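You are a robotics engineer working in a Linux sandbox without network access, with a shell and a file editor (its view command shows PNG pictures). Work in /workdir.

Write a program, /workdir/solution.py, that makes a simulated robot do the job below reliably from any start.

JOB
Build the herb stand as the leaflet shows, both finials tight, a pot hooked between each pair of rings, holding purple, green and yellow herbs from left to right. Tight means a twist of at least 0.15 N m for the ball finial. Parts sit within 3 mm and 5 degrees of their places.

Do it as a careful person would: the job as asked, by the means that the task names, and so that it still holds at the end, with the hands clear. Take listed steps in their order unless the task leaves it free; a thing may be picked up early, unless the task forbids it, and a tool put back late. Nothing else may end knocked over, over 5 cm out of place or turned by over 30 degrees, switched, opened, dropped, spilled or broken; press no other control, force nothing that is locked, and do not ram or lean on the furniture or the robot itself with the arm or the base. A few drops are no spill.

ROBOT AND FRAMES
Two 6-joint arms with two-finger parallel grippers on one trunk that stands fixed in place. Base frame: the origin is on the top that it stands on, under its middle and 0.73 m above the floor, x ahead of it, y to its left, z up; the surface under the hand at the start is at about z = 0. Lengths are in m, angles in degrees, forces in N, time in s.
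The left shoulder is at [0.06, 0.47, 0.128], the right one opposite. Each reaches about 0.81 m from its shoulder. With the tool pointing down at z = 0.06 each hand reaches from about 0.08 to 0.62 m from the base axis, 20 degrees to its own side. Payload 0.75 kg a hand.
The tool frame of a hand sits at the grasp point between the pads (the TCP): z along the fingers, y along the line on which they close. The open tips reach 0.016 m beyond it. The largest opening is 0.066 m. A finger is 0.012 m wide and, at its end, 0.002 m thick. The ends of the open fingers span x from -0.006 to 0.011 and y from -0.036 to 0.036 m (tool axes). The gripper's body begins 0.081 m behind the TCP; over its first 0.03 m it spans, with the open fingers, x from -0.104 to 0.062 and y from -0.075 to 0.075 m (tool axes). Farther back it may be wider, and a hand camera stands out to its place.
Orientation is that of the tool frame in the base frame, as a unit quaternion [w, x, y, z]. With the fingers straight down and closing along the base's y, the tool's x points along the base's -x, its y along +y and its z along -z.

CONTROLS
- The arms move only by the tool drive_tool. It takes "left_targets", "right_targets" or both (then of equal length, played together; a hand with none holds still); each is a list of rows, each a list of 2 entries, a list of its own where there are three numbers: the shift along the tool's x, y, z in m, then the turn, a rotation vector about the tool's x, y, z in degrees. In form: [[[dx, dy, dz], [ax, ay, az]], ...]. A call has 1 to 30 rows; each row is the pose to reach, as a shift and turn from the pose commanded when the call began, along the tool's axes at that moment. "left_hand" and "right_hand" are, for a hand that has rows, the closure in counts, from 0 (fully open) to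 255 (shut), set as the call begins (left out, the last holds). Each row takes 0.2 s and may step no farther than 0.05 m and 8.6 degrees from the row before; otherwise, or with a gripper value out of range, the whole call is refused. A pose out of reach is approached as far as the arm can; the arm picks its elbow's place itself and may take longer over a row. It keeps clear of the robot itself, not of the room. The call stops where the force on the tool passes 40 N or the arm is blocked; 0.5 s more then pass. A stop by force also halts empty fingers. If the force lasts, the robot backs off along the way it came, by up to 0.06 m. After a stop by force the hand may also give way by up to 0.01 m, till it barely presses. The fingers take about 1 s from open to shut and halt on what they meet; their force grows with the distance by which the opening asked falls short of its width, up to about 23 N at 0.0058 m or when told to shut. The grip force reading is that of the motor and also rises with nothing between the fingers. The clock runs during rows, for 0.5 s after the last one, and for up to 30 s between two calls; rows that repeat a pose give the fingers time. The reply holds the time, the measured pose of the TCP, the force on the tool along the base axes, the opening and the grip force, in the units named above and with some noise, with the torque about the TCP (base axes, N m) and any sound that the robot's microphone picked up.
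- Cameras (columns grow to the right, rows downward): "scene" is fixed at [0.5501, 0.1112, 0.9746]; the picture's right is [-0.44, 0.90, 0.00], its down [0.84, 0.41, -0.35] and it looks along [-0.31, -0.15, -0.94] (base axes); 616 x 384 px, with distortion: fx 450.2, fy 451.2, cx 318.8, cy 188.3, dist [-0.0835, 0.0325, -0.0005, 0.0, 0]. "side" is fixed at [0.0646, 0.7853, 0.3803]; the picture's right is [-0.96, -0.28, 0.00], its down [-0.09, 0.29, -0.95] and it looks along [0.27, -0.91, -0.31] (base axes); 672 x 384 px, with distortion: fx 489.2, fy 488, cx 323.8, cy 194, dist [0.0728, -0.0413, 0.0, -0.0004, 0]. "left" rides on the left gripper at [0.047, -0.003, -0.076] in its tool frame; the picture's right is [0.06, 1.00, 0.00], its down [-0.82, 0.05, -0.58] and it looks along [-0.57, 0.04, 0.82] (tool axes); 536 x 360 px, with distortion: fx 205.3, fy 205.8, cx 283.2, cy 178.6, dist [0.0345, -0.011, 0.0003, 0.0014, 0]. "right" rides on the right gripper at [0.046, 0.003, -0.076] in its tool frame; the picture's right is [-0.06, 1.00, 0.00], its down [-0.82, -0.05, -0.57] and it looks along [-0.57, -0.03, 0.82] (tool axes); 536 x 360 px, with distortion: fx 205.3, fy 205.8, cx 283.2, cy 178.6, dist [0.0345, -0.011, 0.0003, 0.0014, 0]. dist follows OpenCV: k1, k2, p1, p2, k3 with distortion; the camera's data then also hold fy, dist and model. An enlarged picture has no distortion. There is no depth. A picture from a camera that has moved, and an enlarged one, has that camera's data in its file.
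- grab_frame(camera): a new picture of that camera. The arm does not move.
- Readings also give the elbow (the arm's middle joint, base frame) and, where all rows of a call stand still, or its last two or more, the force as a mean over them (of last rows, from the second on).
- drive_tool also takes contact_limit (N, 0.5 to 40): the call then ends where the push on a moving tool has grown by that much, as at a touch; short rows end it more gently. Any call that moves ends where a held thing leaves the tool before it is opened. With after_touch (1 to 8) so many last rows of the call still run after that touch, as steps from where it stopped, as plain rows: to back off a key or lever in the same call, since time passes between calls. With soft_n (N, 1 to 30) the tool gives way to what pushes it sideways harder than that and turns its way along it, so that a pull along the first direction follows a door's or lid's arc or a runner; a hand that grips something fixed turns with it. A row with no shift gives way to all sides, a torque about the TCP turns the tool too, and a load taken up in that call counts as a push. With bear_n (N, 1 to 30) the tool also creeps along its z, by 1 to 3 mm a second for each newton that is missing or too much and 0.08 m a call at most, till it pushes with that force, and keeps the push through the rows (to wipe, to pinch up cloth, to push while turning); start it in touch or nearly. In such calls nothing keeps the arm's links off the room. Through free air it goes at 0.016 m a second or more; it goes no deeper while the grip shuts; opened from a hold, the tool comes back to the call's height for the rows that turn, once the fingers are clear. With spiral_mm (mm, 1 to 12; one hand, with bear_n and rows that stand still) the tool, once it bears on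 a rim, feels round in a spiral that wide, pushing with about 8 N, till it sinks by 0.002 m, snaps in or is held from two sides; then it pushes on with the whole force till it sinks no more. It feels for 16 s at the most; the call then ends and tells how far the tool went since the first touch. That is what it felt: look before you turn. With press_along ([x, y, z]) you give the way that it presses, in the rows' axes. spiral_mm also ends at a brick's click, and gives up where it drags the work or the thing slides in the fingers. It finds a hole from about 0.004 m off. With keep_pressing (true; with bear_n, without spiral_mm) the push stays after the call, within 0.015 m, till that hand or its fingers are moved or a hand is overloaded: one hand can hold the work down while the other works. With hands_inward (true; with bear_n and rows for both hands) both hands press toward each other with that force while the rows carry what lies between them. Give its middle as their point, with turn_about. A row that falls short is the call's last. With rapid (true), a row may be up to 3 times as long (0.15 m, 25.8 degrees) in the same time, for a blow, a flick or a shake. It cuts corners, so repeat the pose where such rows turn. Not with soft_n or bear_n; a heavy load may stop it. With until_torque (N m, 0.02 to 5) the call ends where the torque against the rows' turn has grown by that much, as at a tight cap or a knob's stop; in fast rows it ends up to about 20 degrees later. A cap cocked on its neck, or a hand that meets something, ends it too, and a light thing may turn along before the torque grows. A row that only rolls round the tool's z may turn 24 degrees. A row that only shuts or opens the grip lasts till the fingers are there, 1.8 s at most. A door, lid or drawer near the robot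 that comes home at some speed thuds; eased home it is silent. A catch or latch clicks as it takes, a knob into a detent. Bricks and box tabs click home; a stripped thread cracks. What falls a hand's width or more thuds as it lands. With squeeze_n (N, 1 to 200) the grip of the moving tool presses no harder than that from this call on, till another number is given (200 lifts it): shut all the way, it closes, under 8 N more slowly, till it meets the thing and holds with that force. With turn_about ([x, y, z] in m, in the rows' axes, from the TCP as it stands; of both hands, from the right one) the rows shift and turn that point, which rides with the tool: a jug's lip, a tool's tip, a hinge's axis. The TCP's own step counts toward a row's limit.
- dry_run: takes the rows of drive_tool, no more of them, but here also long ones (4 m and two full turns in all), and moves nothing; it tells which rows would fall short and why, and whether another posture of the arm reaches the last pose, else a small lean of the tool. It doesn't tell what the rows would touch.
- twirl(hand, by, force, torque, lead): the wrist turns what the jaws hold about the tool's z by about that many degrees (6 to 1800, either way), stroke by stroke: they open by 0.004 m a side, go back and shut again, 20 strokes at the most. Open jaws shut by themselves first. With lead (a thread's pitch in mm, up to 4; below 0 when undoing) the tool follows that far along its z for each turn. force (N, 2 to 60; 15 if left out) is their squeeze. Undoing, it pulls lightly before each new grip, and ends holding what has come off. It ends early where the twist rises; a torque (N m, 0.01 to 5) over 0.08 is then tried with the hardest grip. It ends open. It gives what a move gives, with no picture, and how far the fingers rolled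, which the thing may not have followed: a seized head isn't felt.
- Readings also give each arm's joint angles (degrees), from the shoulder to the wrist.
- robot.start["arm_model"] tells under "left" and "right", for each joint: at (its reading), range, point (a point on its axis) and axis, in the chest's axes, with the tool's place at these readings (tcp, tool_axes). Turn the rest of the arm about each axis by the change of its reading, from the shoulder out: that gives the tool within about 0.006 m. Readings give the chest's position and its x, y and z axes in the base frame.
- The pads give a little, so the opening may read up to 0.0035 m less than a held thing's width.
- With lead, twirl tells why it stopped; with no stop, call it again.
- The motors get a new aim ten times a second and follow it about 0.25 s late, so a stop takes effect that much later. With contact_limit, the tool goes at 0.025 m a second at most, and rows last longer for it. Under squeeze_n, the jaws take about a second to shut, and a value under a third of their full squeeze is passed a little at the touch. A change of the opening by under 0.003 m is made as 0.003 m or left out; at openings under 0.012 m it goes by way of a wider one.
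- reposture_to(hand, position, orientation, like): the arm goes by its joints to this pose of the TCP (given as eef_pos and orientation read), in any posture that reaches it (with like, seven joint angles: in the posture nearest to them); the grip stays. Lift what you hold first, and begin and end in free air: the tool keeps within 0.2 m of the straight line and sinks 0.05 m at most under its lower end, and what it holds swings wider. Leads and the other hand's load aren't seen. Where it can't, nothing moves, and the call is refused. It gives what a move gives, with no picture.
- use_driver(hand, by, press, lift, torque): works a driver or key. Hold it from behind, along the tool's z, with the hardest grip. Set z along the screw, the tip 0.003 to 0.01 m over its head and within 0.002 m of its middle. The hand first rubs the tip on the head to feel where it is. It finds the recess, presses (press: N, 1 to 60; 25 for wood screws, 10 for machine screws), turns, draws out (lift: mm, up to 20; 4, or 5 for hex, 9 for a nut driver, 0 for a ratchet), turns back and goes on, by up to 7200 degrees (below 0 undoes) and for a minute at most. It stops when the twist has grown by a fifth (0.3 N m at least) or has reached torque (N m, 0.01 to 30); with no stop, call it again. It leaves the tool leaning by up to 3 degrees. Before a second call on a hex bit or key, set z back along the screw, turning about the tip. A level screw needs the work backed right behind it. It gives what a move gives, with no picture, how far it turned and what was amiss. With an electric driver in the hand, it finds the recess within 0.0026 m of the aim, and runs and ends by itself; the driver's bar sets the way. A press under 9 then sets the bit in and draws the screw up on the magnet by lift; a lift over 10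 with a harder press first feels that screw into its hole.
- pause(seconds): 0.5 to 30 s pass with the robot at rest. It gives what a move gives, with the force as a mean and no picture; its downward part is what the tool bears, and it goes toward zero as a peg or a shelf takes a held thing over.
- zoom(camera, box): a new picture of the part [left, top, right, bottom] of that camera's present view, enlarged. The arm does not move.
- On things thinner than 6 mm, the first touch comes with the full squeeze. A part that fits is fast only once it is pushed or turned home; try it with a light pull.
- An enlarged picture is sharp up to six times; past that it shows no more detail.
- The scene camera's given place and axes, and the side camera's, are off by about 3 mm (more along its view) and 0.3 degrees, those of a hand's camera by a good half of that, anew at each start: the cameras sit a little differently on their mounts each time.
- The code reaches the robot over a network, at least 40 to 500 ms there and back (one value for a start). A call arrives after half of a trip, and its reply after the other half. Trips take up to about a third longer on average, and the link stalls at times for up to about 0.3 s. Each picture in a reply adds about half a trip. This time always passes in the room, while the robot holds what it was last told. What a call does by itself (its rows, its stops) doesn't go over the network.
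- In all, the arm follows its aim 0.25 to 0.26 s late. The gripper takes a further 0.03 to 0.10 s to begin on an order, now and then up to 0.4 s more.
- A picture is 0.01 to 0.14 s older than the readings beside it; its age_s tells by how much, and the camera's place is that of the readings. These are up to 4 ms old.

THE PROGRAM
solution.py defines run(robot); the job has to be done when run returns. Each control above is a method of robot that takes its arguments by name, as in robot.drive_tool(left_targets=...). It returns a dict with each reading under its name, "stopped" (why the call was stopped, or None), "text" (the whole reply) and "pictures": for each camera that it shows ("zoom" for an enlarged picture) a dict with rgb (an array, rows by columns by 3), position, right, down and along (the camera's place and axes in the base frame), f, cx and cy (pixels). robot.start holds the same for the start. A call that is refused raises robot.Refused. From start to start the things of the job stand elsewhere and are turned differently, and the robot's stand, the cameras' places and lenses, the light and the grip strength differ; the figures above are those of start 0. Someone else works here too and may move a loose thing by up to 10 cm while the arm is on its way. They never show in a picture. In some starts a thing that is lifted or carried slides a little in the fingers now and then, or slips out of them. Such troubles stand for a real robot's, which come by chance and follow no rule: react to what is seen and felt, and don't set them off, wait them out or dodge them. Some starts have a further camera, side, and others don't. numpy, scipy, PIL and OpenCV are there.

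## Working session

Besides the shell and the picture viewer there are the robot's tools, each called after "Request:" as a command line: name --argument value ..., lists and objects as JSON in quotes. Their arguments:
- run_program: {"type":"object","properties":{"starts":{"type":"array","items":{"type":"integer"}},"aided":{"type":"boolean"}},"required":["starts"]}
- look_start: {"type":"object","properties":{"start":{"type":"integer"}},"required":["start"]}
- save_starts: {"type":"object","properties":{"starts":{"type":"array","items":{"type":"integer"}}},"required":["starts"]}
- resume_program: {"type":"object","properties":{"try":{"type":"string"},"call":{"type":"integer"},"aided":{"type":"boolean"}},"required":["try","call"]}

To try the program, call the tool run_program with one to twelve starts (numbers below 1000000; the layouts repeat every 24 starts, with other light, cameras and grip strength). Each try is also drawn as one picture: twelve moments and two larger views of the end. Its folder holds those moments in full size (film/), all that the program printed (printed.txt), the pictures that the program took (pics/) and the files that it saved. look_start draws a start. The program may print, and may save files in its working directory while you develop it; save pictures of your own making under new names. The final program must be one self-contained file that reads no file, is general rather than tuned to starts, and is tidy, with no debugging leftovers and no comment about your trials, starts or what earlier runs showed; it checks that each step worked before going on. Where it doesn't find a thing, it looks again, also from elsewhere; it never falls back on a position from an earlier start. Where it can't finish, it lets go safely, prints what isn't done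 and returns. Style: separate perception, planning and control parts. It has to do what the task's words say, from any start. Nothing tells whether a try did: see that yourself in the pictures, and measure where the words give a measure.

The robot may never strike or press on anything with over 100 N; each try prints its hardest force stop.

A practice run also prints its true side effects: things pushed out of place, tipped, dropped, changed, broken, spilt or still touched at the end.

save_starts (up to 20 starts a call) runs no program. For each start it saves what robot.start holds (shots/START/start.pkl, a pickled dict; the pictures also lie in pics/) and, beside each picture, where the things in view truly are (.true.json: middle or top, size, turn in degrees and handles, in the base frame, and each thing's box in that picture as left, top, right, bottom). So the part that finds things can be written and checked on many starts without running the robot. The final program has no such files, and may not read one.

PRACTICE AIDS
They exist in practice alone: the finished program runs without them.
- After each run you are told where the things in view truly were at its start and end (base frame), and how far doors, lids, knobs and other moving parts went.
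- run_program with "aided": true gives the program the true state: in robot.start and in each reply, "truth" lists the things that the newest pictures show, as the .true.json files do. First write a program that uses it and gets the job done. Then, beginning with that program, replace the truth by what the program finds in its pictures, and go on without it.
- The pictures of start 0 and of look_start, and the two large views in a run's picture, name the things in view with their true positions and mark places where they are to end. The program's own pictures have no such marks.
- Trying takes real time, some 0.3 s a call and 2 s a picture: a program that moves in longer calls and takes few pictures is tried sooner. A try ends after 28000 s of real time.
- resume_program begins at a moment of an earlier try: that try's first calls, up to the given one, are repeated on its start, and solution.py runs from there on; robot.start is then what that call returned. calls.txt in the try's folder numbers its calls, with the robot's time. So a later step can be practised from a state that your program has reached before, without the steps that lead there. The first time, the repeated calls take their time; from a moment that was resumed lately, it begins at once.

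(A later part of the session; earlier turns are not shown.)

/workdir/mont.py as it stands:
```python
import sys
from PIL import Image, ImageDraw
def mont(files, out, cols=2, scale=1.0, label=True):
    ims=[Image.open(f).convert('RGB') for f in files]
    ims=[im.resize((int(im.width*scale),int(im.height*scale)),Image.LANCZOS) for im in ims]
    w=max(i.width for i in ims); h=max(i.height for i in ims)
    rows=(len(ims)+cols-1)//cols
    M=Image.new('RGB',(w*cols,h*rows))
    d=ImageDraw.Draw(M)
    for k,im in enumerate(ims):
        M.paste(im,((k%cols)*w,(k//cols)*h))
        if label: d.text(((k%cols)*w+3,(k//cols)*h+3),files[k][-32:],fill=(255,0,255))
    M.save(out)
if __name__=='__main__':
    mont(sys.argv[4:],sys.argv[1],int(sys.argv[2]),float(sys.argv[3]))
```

Request:
run_program --starts '[229,230,231,232,233,234,235,236,237,238]'

```text
start 229: the program ran to its end; ended at 1355 s after 951 calls; force stops 0; side effects: none; picture: runs/044_start229/film.png
truly, at the start (base frame, m): name plate middle [0.425, 0.017, 0.026], turned -90.0 degrees; square post middle [0.39, -0.208, 0.086], turned -90.0 degrees; square rail middle [0.214, 0.017, 0.026], turned -90.0 degrees; hanging pot middle [0.376, 0.337, 0.049], turned -90.0 degrees; round rail middle [0.156, 0.017, 0.024], turned -90.0 degrees; purple lavender bunch middle [0.143, -0.199, 0.06], turned -100.0 degrees; yellow camomile bunch middle [0.458, -0.409, 0.022], turned -171.0 degrees; hanging pot middle [0.261, 0.337, 0.049], turned -90.0 degrees; green basil bunch middle [0.266, -0.275, 0.06], turned -5.0 degrees; square post middle [0.39, 0.242, 0.086], turned -90.0 degrees; hanging pot middle [0.216, 0.242, 0.049], turned -90.0 degrees; ball finial middle [0.31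, 0.242, 0.027], turned -90.0 degrees; ball finial middle [0.31, -0.208, 0.027], turned -90.0 degrees; herb stand foot middle [0.31, 0.017, 0.032], turned -90.0 degrees; white work board middle [0.29, 0.017, 0.017], turned -90.0 degrees; leaflet middle [0.582, 0.023, 0.133], turned -91.0 degrees
truly, at the end (base frame, m): name plate middle [0.27, 0.017, 0.046], turned -90.0 degrees; square post middle [0.334, -0.128, 0.106], turned -3.0 degrees; square rail middle [0.335, 0.017, 0.105], turned -90.0 degrees; hanging pot middle [0.307, -0.07, 0.133], turned -90.0 degrees; round rail middle [0.334, 0.017, 0.166], turned -90.0 degrees; purple lavender bunch middle [0.297, 0.103, 0.147], turned -24.0 degrees; yellow camomile bunch middle [0.298, -0.07, 0.147], turned -30.0 degrees; hanging pot middle [0.307, 0.019, 0.133], turned -90.0 degrees; green basil bunch middle [0.297, 0.017, 0.147], turned -66.0 degrees; square post middle [0.335, 0.162, 0.106], turned 177.0 degrees; hanging pot middle [0.307, 0.105, 0.133], turned -90.0 degrees; ball finial middle [0.334, 0.162, 0.192], turned -127.0 degrees; ball finial middle [0.333, -0.128, 0.192], turned 38.0 degrees
The herb stand is built.

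start 230: the program ran to its end; ended at 1728 s after 1070 calls; force stops 0; side effects: none; picture: runs/044_start230/film.png
truly, at the start (base frame, m): name plate middle [0.475, -0.033, 0.026], turned -90.0 degrees; square post middle [0.44, -0.258, 0.086], turned -90.0 degrees; square rail middle [0.264, -0.033, 0.026], turned -90.0 degrees; hanging pot middle [0.426, 0.287, 0.049], turned -90.0 degrees; round rail middle [0.206, -0.033, 0.024], turned -90.0 degrees; purple lavender bunch middle [0.331, -0.464, 0.022], turned 10.0 degrees; yellow camomile bunch middle [0.352, -0.324, 0.06], turned 177.0 degrees; hanging pot middle [0.311, 0.287, 0.049], turned -90.0 degrees; green basil bunch middle [0.249, -0.308, 0.06], turned -149.0 degrees; square post middle [0.44, 0.192, 0.086], turned -90.0 degrees; hanging pot middle [0.266, 0.192, 0.049], turned -90.0 degrees; ball finial middle [0.36, 0.192, 0.027], turned -90.0 degrees; ball finial middle [0.349, -0.26, 0.021], turned -92.0 degrees; herb stand foot middle [0.36, -0.033, 0.032], turned -90.0 degrees; white work board middle [0.34, -0.033, 0.017], turned -90.0 degrees; leaflet middle [0.622, 0.035, 0.133], turned -91.0 degrees
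truly, at the end (base frame, m): name plate middle [0.32, -0.032, 0.046], turned -90.0 degrees; square post middle [0.384, -0.178, 0.106], turned -92.0 degrees; square rail middle [0.384, -0.033, 0.105], turned -90.0 degrees; hanging pot middle [0.357, -0.119, 0.133], turned -90.0 degrees; round rail middle [0.383, -0.033, 0.166], turned -90.0 degrees; purple lavender bunch middle [0.348, 0.055, 0.147], turned 150.0 degrees; yellow camomile bunch middle [0.346, -0.119, 0.147], turned 147.0 degrees; hanging pot middle [0.357, -0.032, 0.133], turned -90.0 degrees; green basil bunch middle [0.347, -0.031, 0.147], turned 179.0 degrees; square post middle [0.384, 0.113, 0.106], turned 178.0 degrees; hanging pot middle [0.357, 0.055, 0.133], turned -90.0 degrees; ball finial middle [0.383, 0.113, 0.192], turned -128.0 degrees; ball finial middle [0.383, -0.178, 0.192], turned 171.0 degrees
pot: the left arm can't reach that far
The herb stand is built.

start 231: the program ran to its end; ended at 1518 s after 979 calls; force stops 0; side effects: none; picture: runs/044_start231/film.png
truly, at the start (base frame, m): name plate middle [0.425, 0.017, 0.026], turned -90.0 degrees; square post middle [0.39, -0.208, 0.086], turned -90.0 degrees; square rail middle [0.214, 0.017, 0.026], turned -90.0 degrees; hanging pot middle [0.376, 0.337, 0.049], turned -90.0 degrees; round rail middle [0.156, 0.017, 0.024], turned -90.0 degrees; purple lavender bunch middle [0.161, -0.296, 0.06], turned -148.0 degrees; yellow camomile bunch middle [0.443, -0.293, 0.06], turned -127.0 degrees; hanging pot middle [0.259, 0.344, 0.049], turned -126.0 degrees; green basil bunch middle [0.32, -0.284, 0.06], turned 162.0 degrees; square post middle [0.39, 0.242, 0.086], turned -90.0 degrees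; hanging pot middle [0.216, 0.242, 0.049], turned -90.0 degrees; ball finial middle [0.318, 0.254, 0.021], turned 59.0 degrees; ball finial middle [0.31, -0.208, 0.027], turned -90.0 degrees; herb stand foot middle [0.31, 0.017, 0.032], turned -90.0 degrees; white work board middle [0.29, 0.017, 0.017], turned -90.0 degrees; leaflet middle [0.569, 0.006, 0.133], turned -93.0 degrees
truly, at the end (base frame, m): name plate middle [0.27, 0.016, 0.046], turned -90.0 degrees; square post middle [0.334, -0.129, 0.106], turned -2.0 degrees; square rail middle [0.335, 0.017, 0.105], turned -90.0 degrees; hanging pot middle [0.307, 0.016, 0.133], turned -90.0 degrees; round rail middle [0.333, 0.017, 0.166], turned -90.0 degrees; purple lavender bunch middle [0.297, 0.107, 0.147], turned 92.0 degrees; yellow camomile bunch middle [0.294, -0.07, 0.147], turned -167.0 degrees; hanging pot middle [0.307, -0.071, 0.133], turned -90.0 degrees; green basil bunch middle [0.296, 0.017, 0.147], turned 148.0 degrees; square post middle [0.335, 0.162, 0.106], turned 177.0 degrees; hanging pot middle [0.307, 0.105, 0.133], turned -90.0 degrees; ball finial middle [0.334, 0.162, 0.192], turned 136.0 degrees; ball finial middle [0.333, -0.129, 0.192], turned 23.0 degrees
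The herb stand is built.

start 232: the program ran to its end; ended at 2860 s after 773 calls; force stops 0; side effects: none; picture: runs/044_start232/film.png
truly, at the start (base frame, m): name plate middle [0.425, 0.017, 0.026], turned -90.0 degrees; square post middle [0.39, -0.208, 0.086], turned -90.0 degrees; square rail middle [0.214, 0.017, 0.026], turned -90.0 degrees; hanging pot middle [0.372, 0.317, 0.049], turned 105.0 degrees; round rail middle [0.156, 0.017, 0.024], turned -90.0 degrees; purple lavender bunch middle [0.288, -0.312, 0.06], turned 46.0 degrees; yellow camomile bunch middle [0.443, -0.297, 0.06], turned -129.0 degrees; hanging pot middle [0.261, 0.337, 0.049], turned -90.0 degrees; green basil bunch middle [0.233, -0.224, 0.06], turned 141.0 degrees; square post middle [0.39, 0.242, 0.086], turned -90.0 degrees; hanging pot middle [0.195, 0.245, 0.049], turned -25.0 degrees; ball finial middle [0.31, 0.242, 0.027], turned -90.0 degrees; ball finial middle [0.31, -0.208, 0.027], turned -90.0 degrees; herb stand foot middle [0.31, 0.017, 0.032], turned -90.0 degrees; white work board middle [0.29, 0.017, 0.017], turned -90.0 degrees; leaflet middle [0.573, 0.078, 0.133], turned -93.0 degrees
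truly, at the end (base frame, m): name plate middle [0.269, 0.016, 0.047], turned -90.0 degrees; square post middle [0.333, -0.128, 0.106], turned 0.0 degrees; square rail middle [0.335, 0.017, 0.105], turned -90.0 degrees; hanging pot middle [0.372, 0.317, 0.049], turned 105.0 degrees; round rail middle [0.303, -0.011, 0.095], turned -69.0 degrees; purple lavender bunch middle [0.288, -0.312, 0.06], turned 45.0 degrees; yellow camomile bunch middle [0.443, -0.297, 0.06], turned -129.0 degrees; hanging pot middle [0.261, 0.337, 0.049], turned -90.0 degrees; green basil bunch middle [0.233, -0.224, 0.06], turned 141.0 degrees; square post middle [0.335, 0.162, 0.106], turned 180.0 degrees; hanging pot middle [0.195, 0.245, 0.049], turned -25.0 degrees; ball finial middle [0.31, 0.242, 0.027], turned -90.0 degrees; ball finial middle [0.31, -0.208, 0.027], turned -90.0 degrees
round rail: the left arm can't reach that far
round rail: the round rail did not stay in its place
round rail: the round rail is not where it seemed to be
round rail: no round rail is to be found
round rail: the round rail is not where it seemed to be
round rail: the round rail is not where it seemed to be
round rail: no round rail is to be found
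round rail: the round rail is not where it seemed to be
round rail: the round rail is not where it seemed to be
round rail: no round rail is to be found
Stopped: the round rail could not be fitted.
Not done: round rail, left finial, right finial, left pot, middle pot, right pot, purple herb, green herb, yellow herb.

start 233: the program ran to its end; ended at 1446 s after 928 calls; force stops 0; side effects: none; picture: runs/044_start233/film.png
truly, at the start (base frame, m): name plate middle [0.425, 0.017, 0.026], turned -90.0 degrees; square post middle [0.39, -0.208, 0.086], turned -90.0 degrees; square rail middle [0.214, 0.017, 0.026], turned -90.0 degrees; hanging pot middle [0.376, 0.337, 0.049], turned -90.0 degrees; round rail middle [0.156, 0.017, 0.024], turned -90.0 degrees; purple lavender bunch middle [0.159, -0.189, 0.06], turned -170.0 degrees; yellow camomile bunch middle [0.443, -0.303, 0.06], turned -148.0 degrees; hanging pot middle [0.25, 0.352, 0.049], turned -56.0 degrees; green basil bunch middle [0.169, -0.295, 0.06], turned 29.0 degrees; square post middle [0.39, 0.242, 0.086], turned -90.0 degrees; hanging pot middle [0.216, 0.242, 0.049], turned -90.0 degrees; ball finial middle [0.31, 0.242, 0.027], turned -90.0 degrees; ball finial middle [0.31, -0.208, 0.027], turned -90.0 degrees; herb stand foot middle [0.31, 0.017, 0.032], turned -90.0 degrees; white work board middle [0.29, 0.017, 0.017], turned -90.0 degrees; leaflet middle [0.574, 0.033, 0.133], turned -86.0 degrees
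truly, at the end (base frame, m): name plate middle [0.27, 0.017, 0.046], turned -90.0 degrees; square post middle [0.334, -0.129, 0.106], turned -2.0 degrees; square rail middle [0.335, 0.016, 0.105], turned -90.0 degrees; hanging pot middle [0.308, 0.018, 0.133], turned -90.0 degrees; round rail middle [0.334, 0.017, 0.166], turned -90.0 degrees; purple lavender bunch middle [0.298, 0.105, 0.147], turned -96.0 degrees; yellow camomile bunch middle [0.296, -0.068, 0.148], turned -179.0 degrees; hanging pot middle [0.308, -0.069, 0.133], turned -90.0 degrees; green basil bunch middle [0.297, 0.017, 0.147], turned -110.0 degrees; square post middle [0.335, 0.161, 0.106], turned 177.0 degrees; hanging pot middle [0.308, 0.106, 0.133], turned -90.0 degrees; ball finial middle [0.335, 0.161, 0.192], turned -124.0 degrees; ball finial middle [0.334, -0.129, 0.192], turned -96.0 degrees
The herb stand is built.

start 234: the program ran to its end; ended at 1517 s after 984 calls; force stops 0; side effects: none; picture: runs/044_start234/film.png
truly, at the start (base frame, m): name plate middle [0.425, 0.017, 0.026], turned -90.0 degrees; square post middle [0.39, -0.208, 0.086], turned -90.0 degrees; square rail middle [0.214, 0.017, 0.026], turned -90.0 degrees; hanging pot middle [0.376, 0.337, 0.049], turned -90.0 degrees; round rail middle [0.156, 0.017, 0.024], turned -90.0 degrees; purple lavender bunch middle [0.146, -0.252, 0.06], turned 174.0 degrees; yellow camomile bunch middle [0.373, -0.442, 0.022], turned -174.0 degrees; hanging pot middle [0.26, 0.331, 0.049], turned -2.0 degrees; green basil bunch middle [0.276, -0.424, 0.022], turned -168.0 degrees; square post middle [0.39, 0.242, 0.086], turned -90.0 degrees; hanging pot middle [0.216, 0.242, 0.049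], turned -90.0 degrees; ball finial middle [0.31, 0.242, 0.027], turned -90.0 degrees; ball finial middle [0.31, -0.208, 0.027], turned -90.0 degrees; herb stand foot middle [0.31, 0.017, 0.032], turned -90.0 degrees; white work board middle [0.29, 0.017, 0.017], turned -90.0 degrees; leaflet middle [0.561, -0.012, 0.133], turned -91.0 degrees
truly, at the end (base frame, m): name plate middle [0.27, 0.016, 0.046], turned -90.0 degrees; square post middle [0.334, -0.129, 0.106], turned -1.0 degrees; square rail middle [0.335, 0.016, 0.105], turned -90.0 degrees; hanging pot middle [0.307, -0.072, 0.133], turned -90.0 degrees; round rail middle [0.334, 0.017, 0.166], turned -90.0 degrees; purple lavender bunch middle [0.296, 0.107, 0.148], turned 69.0 degrees; yellow camomile bunch middle [0.297, -0.07, 0.147], turned -15.0 degrees; hanging pot middle [0.307, 0.017, 0.133], turned -90.0 degrees; green basil bunch middle [0.298, 0.017, 0.147], turned 156.0 degrees; square post middle [0.335, 0.161, 0.106], turned -93.0 degrees; hanging pot middle [0.308, 0.105, 0.133], turned -90.0 degrees; ball finial middle [0.334, 0.162, 0.192], turned -129.0 degrees; ball finial middle [0.333, -0.129, 0.192], turned -128.0 degrees
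green herb: the green herb did not stay where it was put
The herb stand is built.

start 235: the program ran to its end; ended at 1375 s after 967 calls; force stops 0; side effects: none; picture: runs/044_start235/film.png
truly, at the start (base frame, m): name plate middle [0.375, -0.033, 0.026], turned -90.0 degrees; square post middle [0.34, -0.258, 0.086], turned -90.0 degrees; square rail middle [0.164, -0.033, 0.026], turned -90.0 degrees; hanging pot middle [0.342, 0.298, 0.049], turned -5.0 degrees; round rail middle [0.106, -0.033, 0.024], turned -90.0 degrees; purple lavender bunch middle [0.089, -0.306, 0.06], turned -107.0 degrees; yellow camomile bunch middle [0.342, -0.336, 0.06], turned -157.0 degrees; hanging pot middle [0.213, 0.281, 0.049], turned 86.0 degrees; green basil bunch middle [0.215, -0.379, 0.06], turned 114.0 degrees; square post middle [0.34, 0.192, 0.086], turned -90.0 degrees; hanging pot middle [0.166, 0.192, 0.049], turned -90.0 degrees; ball finial middle [0.26, 0.192, 0.027], turned -90.0 degrees; ball finial middle [0.26, -0.258, 0.027], turned -90.0 degrees; herb stand foot middle [0.26, -0.033, 0.032], turned -90.0 degrees; leaflet middle [0.515, -0.031, 0.133], turned -88.0 degrees; white work board middle [0.24, -0.033, 0.017], turned -90.0 degrees
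truly, at the end (base frame, m): name plate middle [0.219, -0.033, 0.046], turned -90.0 degrees; square post middle [0.284, -0.178, 0.106], turned -3.0 degrees; square rail middle [0.285, -0.033, 0.105], turned -90.0 degrees; hanging pot middle [0.257, -0.12, 0.133], turned -90.0 degrees; round rail middle [0.283, -0.033, 0.166], turned -90.0 degrees; purple lavender bunch middle [0.248, 0.055, 0.147], turned 13.0 degrees; yellow camomile bunch middle [0.246, -0.118, 0.147], turned 173.0 degrees; hanging pot middle [0.257, -0.033, 0.133], turned -90.0 degrees; green basil bunch middle [0.246, -0.033, 0.147], turned 83.0 degrees; square post middle [0.284, 0.112, 0.106], turned -92.0 degrees; hanging pot middle [0.257, 0.055, 0.133], turned -90.0 degrees; ball finial middle [0.284, 0.112, 0.192], turned -143.0 degrees; ball finial middle [0.283, -0.178, 0.192], turned 171.0 degrees
finial: the finial is not where it was
The herb stand is built.

start 236: the program ran to its end; ended at 1627 s after 1009 calls; force stops 0; side effects: none; picture: runs/044_start236/film.png
truly, at the start (base frame, m): name plate middle [0.375, -0.033, 0.026], turned -90.0 degrees; square post middle [0.34, -0.258, 0.086], turned -90.0 degrees; square rail middle [0.164, -0.033, 0.026], turned -90.0 degrees; hanging pot middle [0.326, 0.287, 0.049], turned -90.0 degrees; round rail middle [0.106, -0.033, 0.024], turned -90.0 degrees; purple lavender bunch middle [0.205, -0.329, 0.03], turned 130.0 degrees; yellow camomile bunch middle [0.098, -0.325, 0.06], turned 138.0 degrees; hanging pot middle [0.211, 0.287, 0.049], turned -90.0 degrees; green basil bunch middle [0.194, -0.265, 0.06], turned 167.0 degrees; square post middle [0.34, 0.192, 0.086], turned -90.0 degrees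; hanging pot middle [0.166, 0.192, 0.049], turned -90.0 degrees; ball finial middle [0.272, 0.205, 0.021], turned -6.0 degrees; ball finial middle [0.26, -0.258, 0.027], turned -90.0 degrees; leaflet middle [0.522, -0.007, 0.133], turned -88.0 degrees; herb stand foot middle [0.26, -0.033, 0.032], turned -90.0 degrees; white work board middle [0.24, -0.033, 0.017], turned -90.0 degrees
truly, at the end (base frame, m): name plate middle [0.22, -0.033, 0.046], turned -90.0 degrees; square post middle [0.284, -0.178, 0.106], turned -3.0 degrees; square rail middle [0.285, -0.033, 0.105], turned -90.0 degrees; hanging pot middle [0.257, -0.119, 0.133], turned -90.0 degrees; round rail middle [0.283, -0.032, 0.166], turned -90.0 degrees; purple lavender bunch middle [0.247, 0.055, 0.147], turned 149.0 degrees; yellow camomile bunch middle [0.247, -0.119, 0.147], turned -87.0 degrees; hanging pot middle [0.257, -0.033, 0.133], turned -90.0 degrees; green basil bunch middle [0.247, -0.035, 0.147], turned 91.0 degrees; square post middle [0.284, 0.113, 0.106], turned -92.0 degrees; hanging pot middle [0.257, 0.055, 0.133], turned -90.0 degrees; ball finial middle [0.283, 0.113, 0.192], turned -133.0 degrees; ball finial middle [0.283, -0.178, 0.192], turned 84.0 degrees
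The herb stand is built.

start 237: the program ran to its end; ended at 1419 s after 1021 calls; force stops 0; side effects: none; picture: runs/044_start237/film.png
truly, at the start (base frame, m): name plate middle [0.425, 0.017, 0.026], turned -90.0 degrees; square post middle [0.39, -0.208, 0.086], turned -90.0 degrees; square rail middle [0.214, 0.017, 0.026], turned -90.0 degrees; hanging pot middle [0.362, 0.322, 0.049], turned -64.0 degrees; round rail middle [0.156, 0.017, 0.024], turned -90.0 degrees; purple lavender bunch middle [0.198, -0.297, 0.06], turned -114.0 degrees; yellow camomile bunch middle [0.537, -0.327, 0.022], turned -84.0 degrees; hanging pot middle [0.261, 0.337, 0.049], turned -90.0 degrees; green basil bunch middle [0.325, -0.324, 0.06], turned -48.0 degrees; square post middle [0.39, 0.242, 0.086], turned -90.0 degrees; hanging pot middle [0.216, 0.242, 0.049], turned -90.0 degrees; ball finial middle [0.31, 0.242, 0.027], turned -90.0 degrees; ball finial middle [0.315, -0.222, 0.021], turned -4.0 degrees; herb stand foot middle [0.31, 0.017, 0.032], turned -90.0 degrees; white work board middle [0.29, 0.017, 0.017], turned -90.0 degrees; leaflet middle [0.585, -0.056, 0.133], turned -90.0 degrees
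truly, at the end (base frame, m): name plate middle [0.269, 0.016, 0.046], turned -90.0 degrees; square post middle [0.333, -0.131, 0.106], turned -2.0 degrees; square rail middle [0.334, 0.015, 0.105], turned -90.0 degrees; hanging pot middle [0.307, 0.016, 0.133], turned -90.0 degrees; round rail middle [0.333, 0.015, 0.166], turned -90.0 degrees; purple lavender bunch middle [0.297, 0.105, 0.148], turned 171.0 degrees; yellow camomile bunch middle [0.297, -0.072, 0.147], turned -46.0 degrees; hanging pot middle [0.306, -0.072, 0.133], turned -90.0 degrees; green basil bunch middle [0.296, 0.015, 0.147], turned -50.0 degrees; square post middle [0.335, 0.16, 0.106], turned 177.0 degrees; hanging pot middle [0.308, 0.103, 0.133], turned -90.0 degrees; ball finial middle [0.334, 0.16, 0.192], turned -130.0 degrees; ball finial middle [0.332, -0.131, 0.192], turned 76.0 degrees
The herb stand is built.

start 238: the program ran to its end; ended at 1399 s after 1010 calls; force stops 0; side effects: none; picture: runs/044_start238/film.png
truly, at the start (base frame, m): name plate middle [0.425, 0.017, 0.026], turned -90.0 degrees; square post middle [0.39, -0.208, 0.086], turned -90.0 degrees; square rail middle [0.214, 0.017, 0.026], turned -90.0 degrees; hanging pot middle [0.374, 0.353, 0.049], turned 56.0 degrees; round rail middle [0.156, 0.017, 0.024], turned -90.0 degrees; purple lavender bunch middle [0.333, -0.285, 0.06], turned -113.0 degrees; yellow camomile bunch middle [0.173, -0.321, 0.06], turned 145.0 degrees; hanging pot middle [0.261, 0.337, 0.049], turned -90.0 degrees; green basil bunch middle [0.14, -0.245, 0.06], turned -65.0 degrees; square post middle [0.39, 0.242, 0.086], turned -90.0 degrees; hanging pot middle [0.216, 0.242, 0.049],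 turned -90.0 degrees; ball finial middle [0.31, 0.242, 0.027], turned -90.0 degrees; ball finial middle [0.303, -0.226, 0.021], turned -97.0 degrees; herb stand foot middle [0.31, 0.017, 0.032], turned -90.0 degrees; white work board middle [0.29, 0.017, 0.017], turned -90.0 degrees; leaflet middle [0.582, 0.018, 0.133], turned -90.0 degrees
truly, at the end (base frame, m): name plate middle [0.27, 0.018, 0.046], turned -90.0 degrees; square post middle [0.334, -0.128, 0.106], turned -2.0 degrees; square rail middle [0.335, 0.017, 0.105], turned 90.0 degrees; hanging pot middle [0.307, -0.07, 0.133], turned -90.0 degrees; round rail middle [0.334, 0.017, 0.166], turned -90.0 degrees; purple lavender bunch middle [0.298, 0.107, 0.148], turned -143.0 degrees; yellow camomile bunch middle [0.297, -0.069, 0.147], turned -49.0 degrees; hanging pot middle [0.307, 0.019, 0.133], turned -90.0 degrees; green basil bunch middle [0.298, 0.02, 0.147], turned -21.0 degrees; square post middle [0.334, 0.163, 0.106], turned 178.0 degrees; hanging pot middle [0.308, 0.105, 0.133], turned -90.0 degrees; ball finial middle [0.333, 0.163, 0.192], turned -126.0 degrees; ball finial middle [0.333, -0.128, 0.192], turned 94.0 degrees
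The herb stand is built.
```

```bash
cd /workdir; md5sum solution.py final_4.py; rm -f v/m.png; python3 mont.py v/m.png 4 0.6 $(for s in 229 230 231 232 233 234 235 236 237 238; do ls runs/044_start$s/film/* | tail -1; done)
```

```text
f59bd09424bf41620a951336f35b3bc5  solution.py
f59bd09424bf41620a951336f35b3bc5  final_4.py
```

View /workdir/v/m.png

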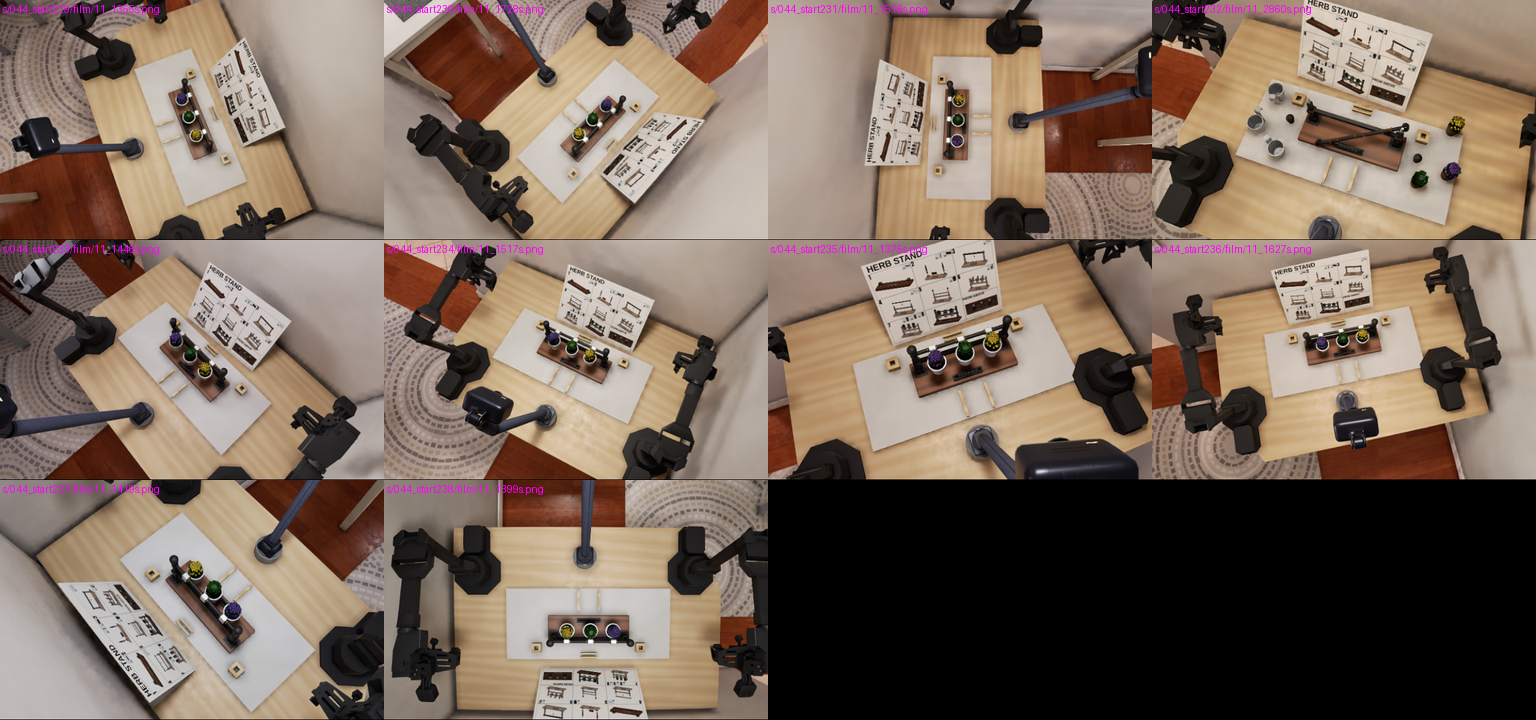

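View /workdir/runs/044_start232/film.png

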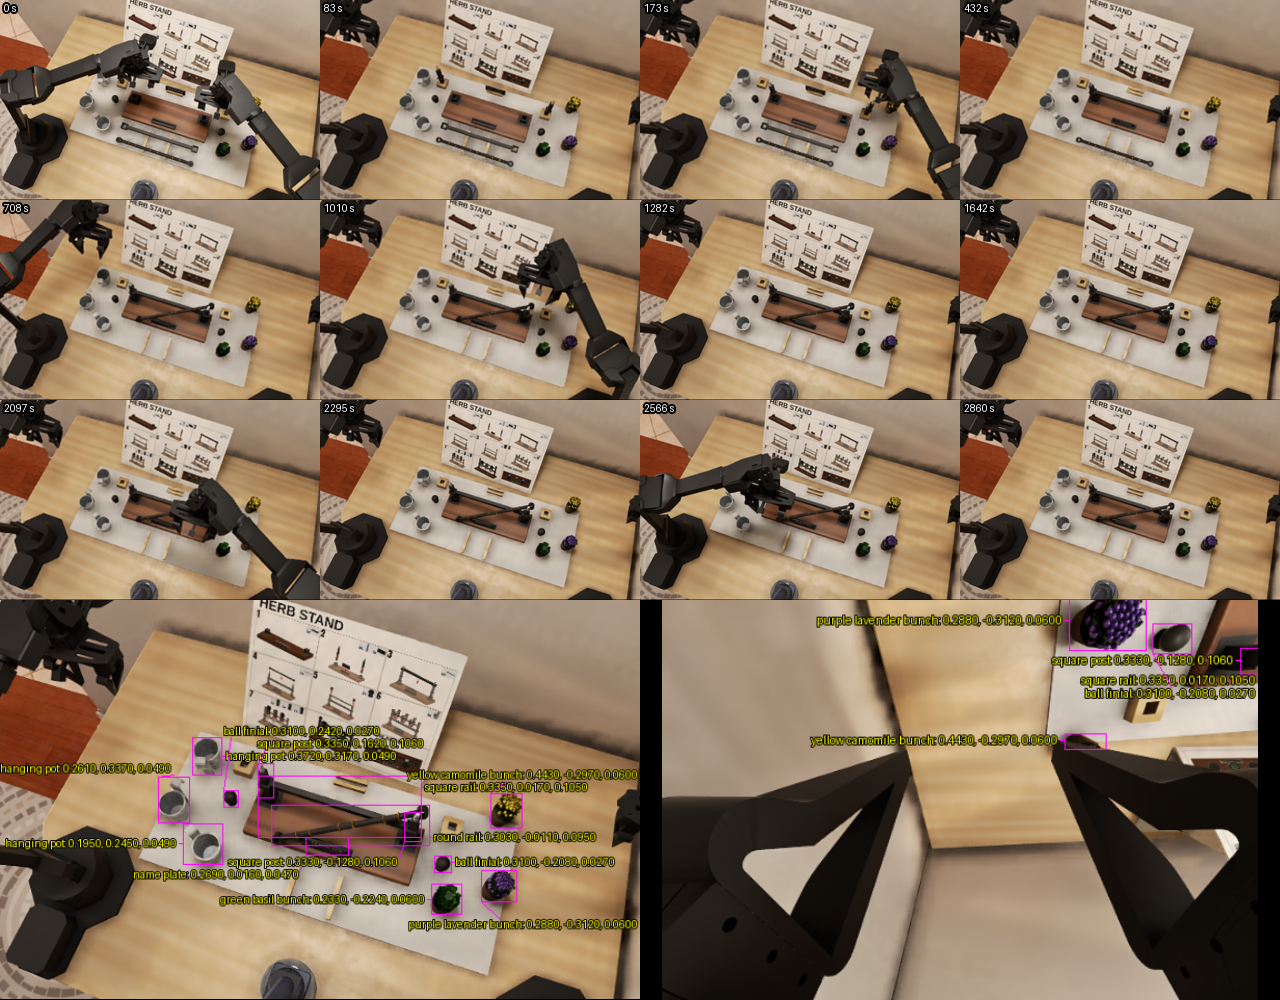

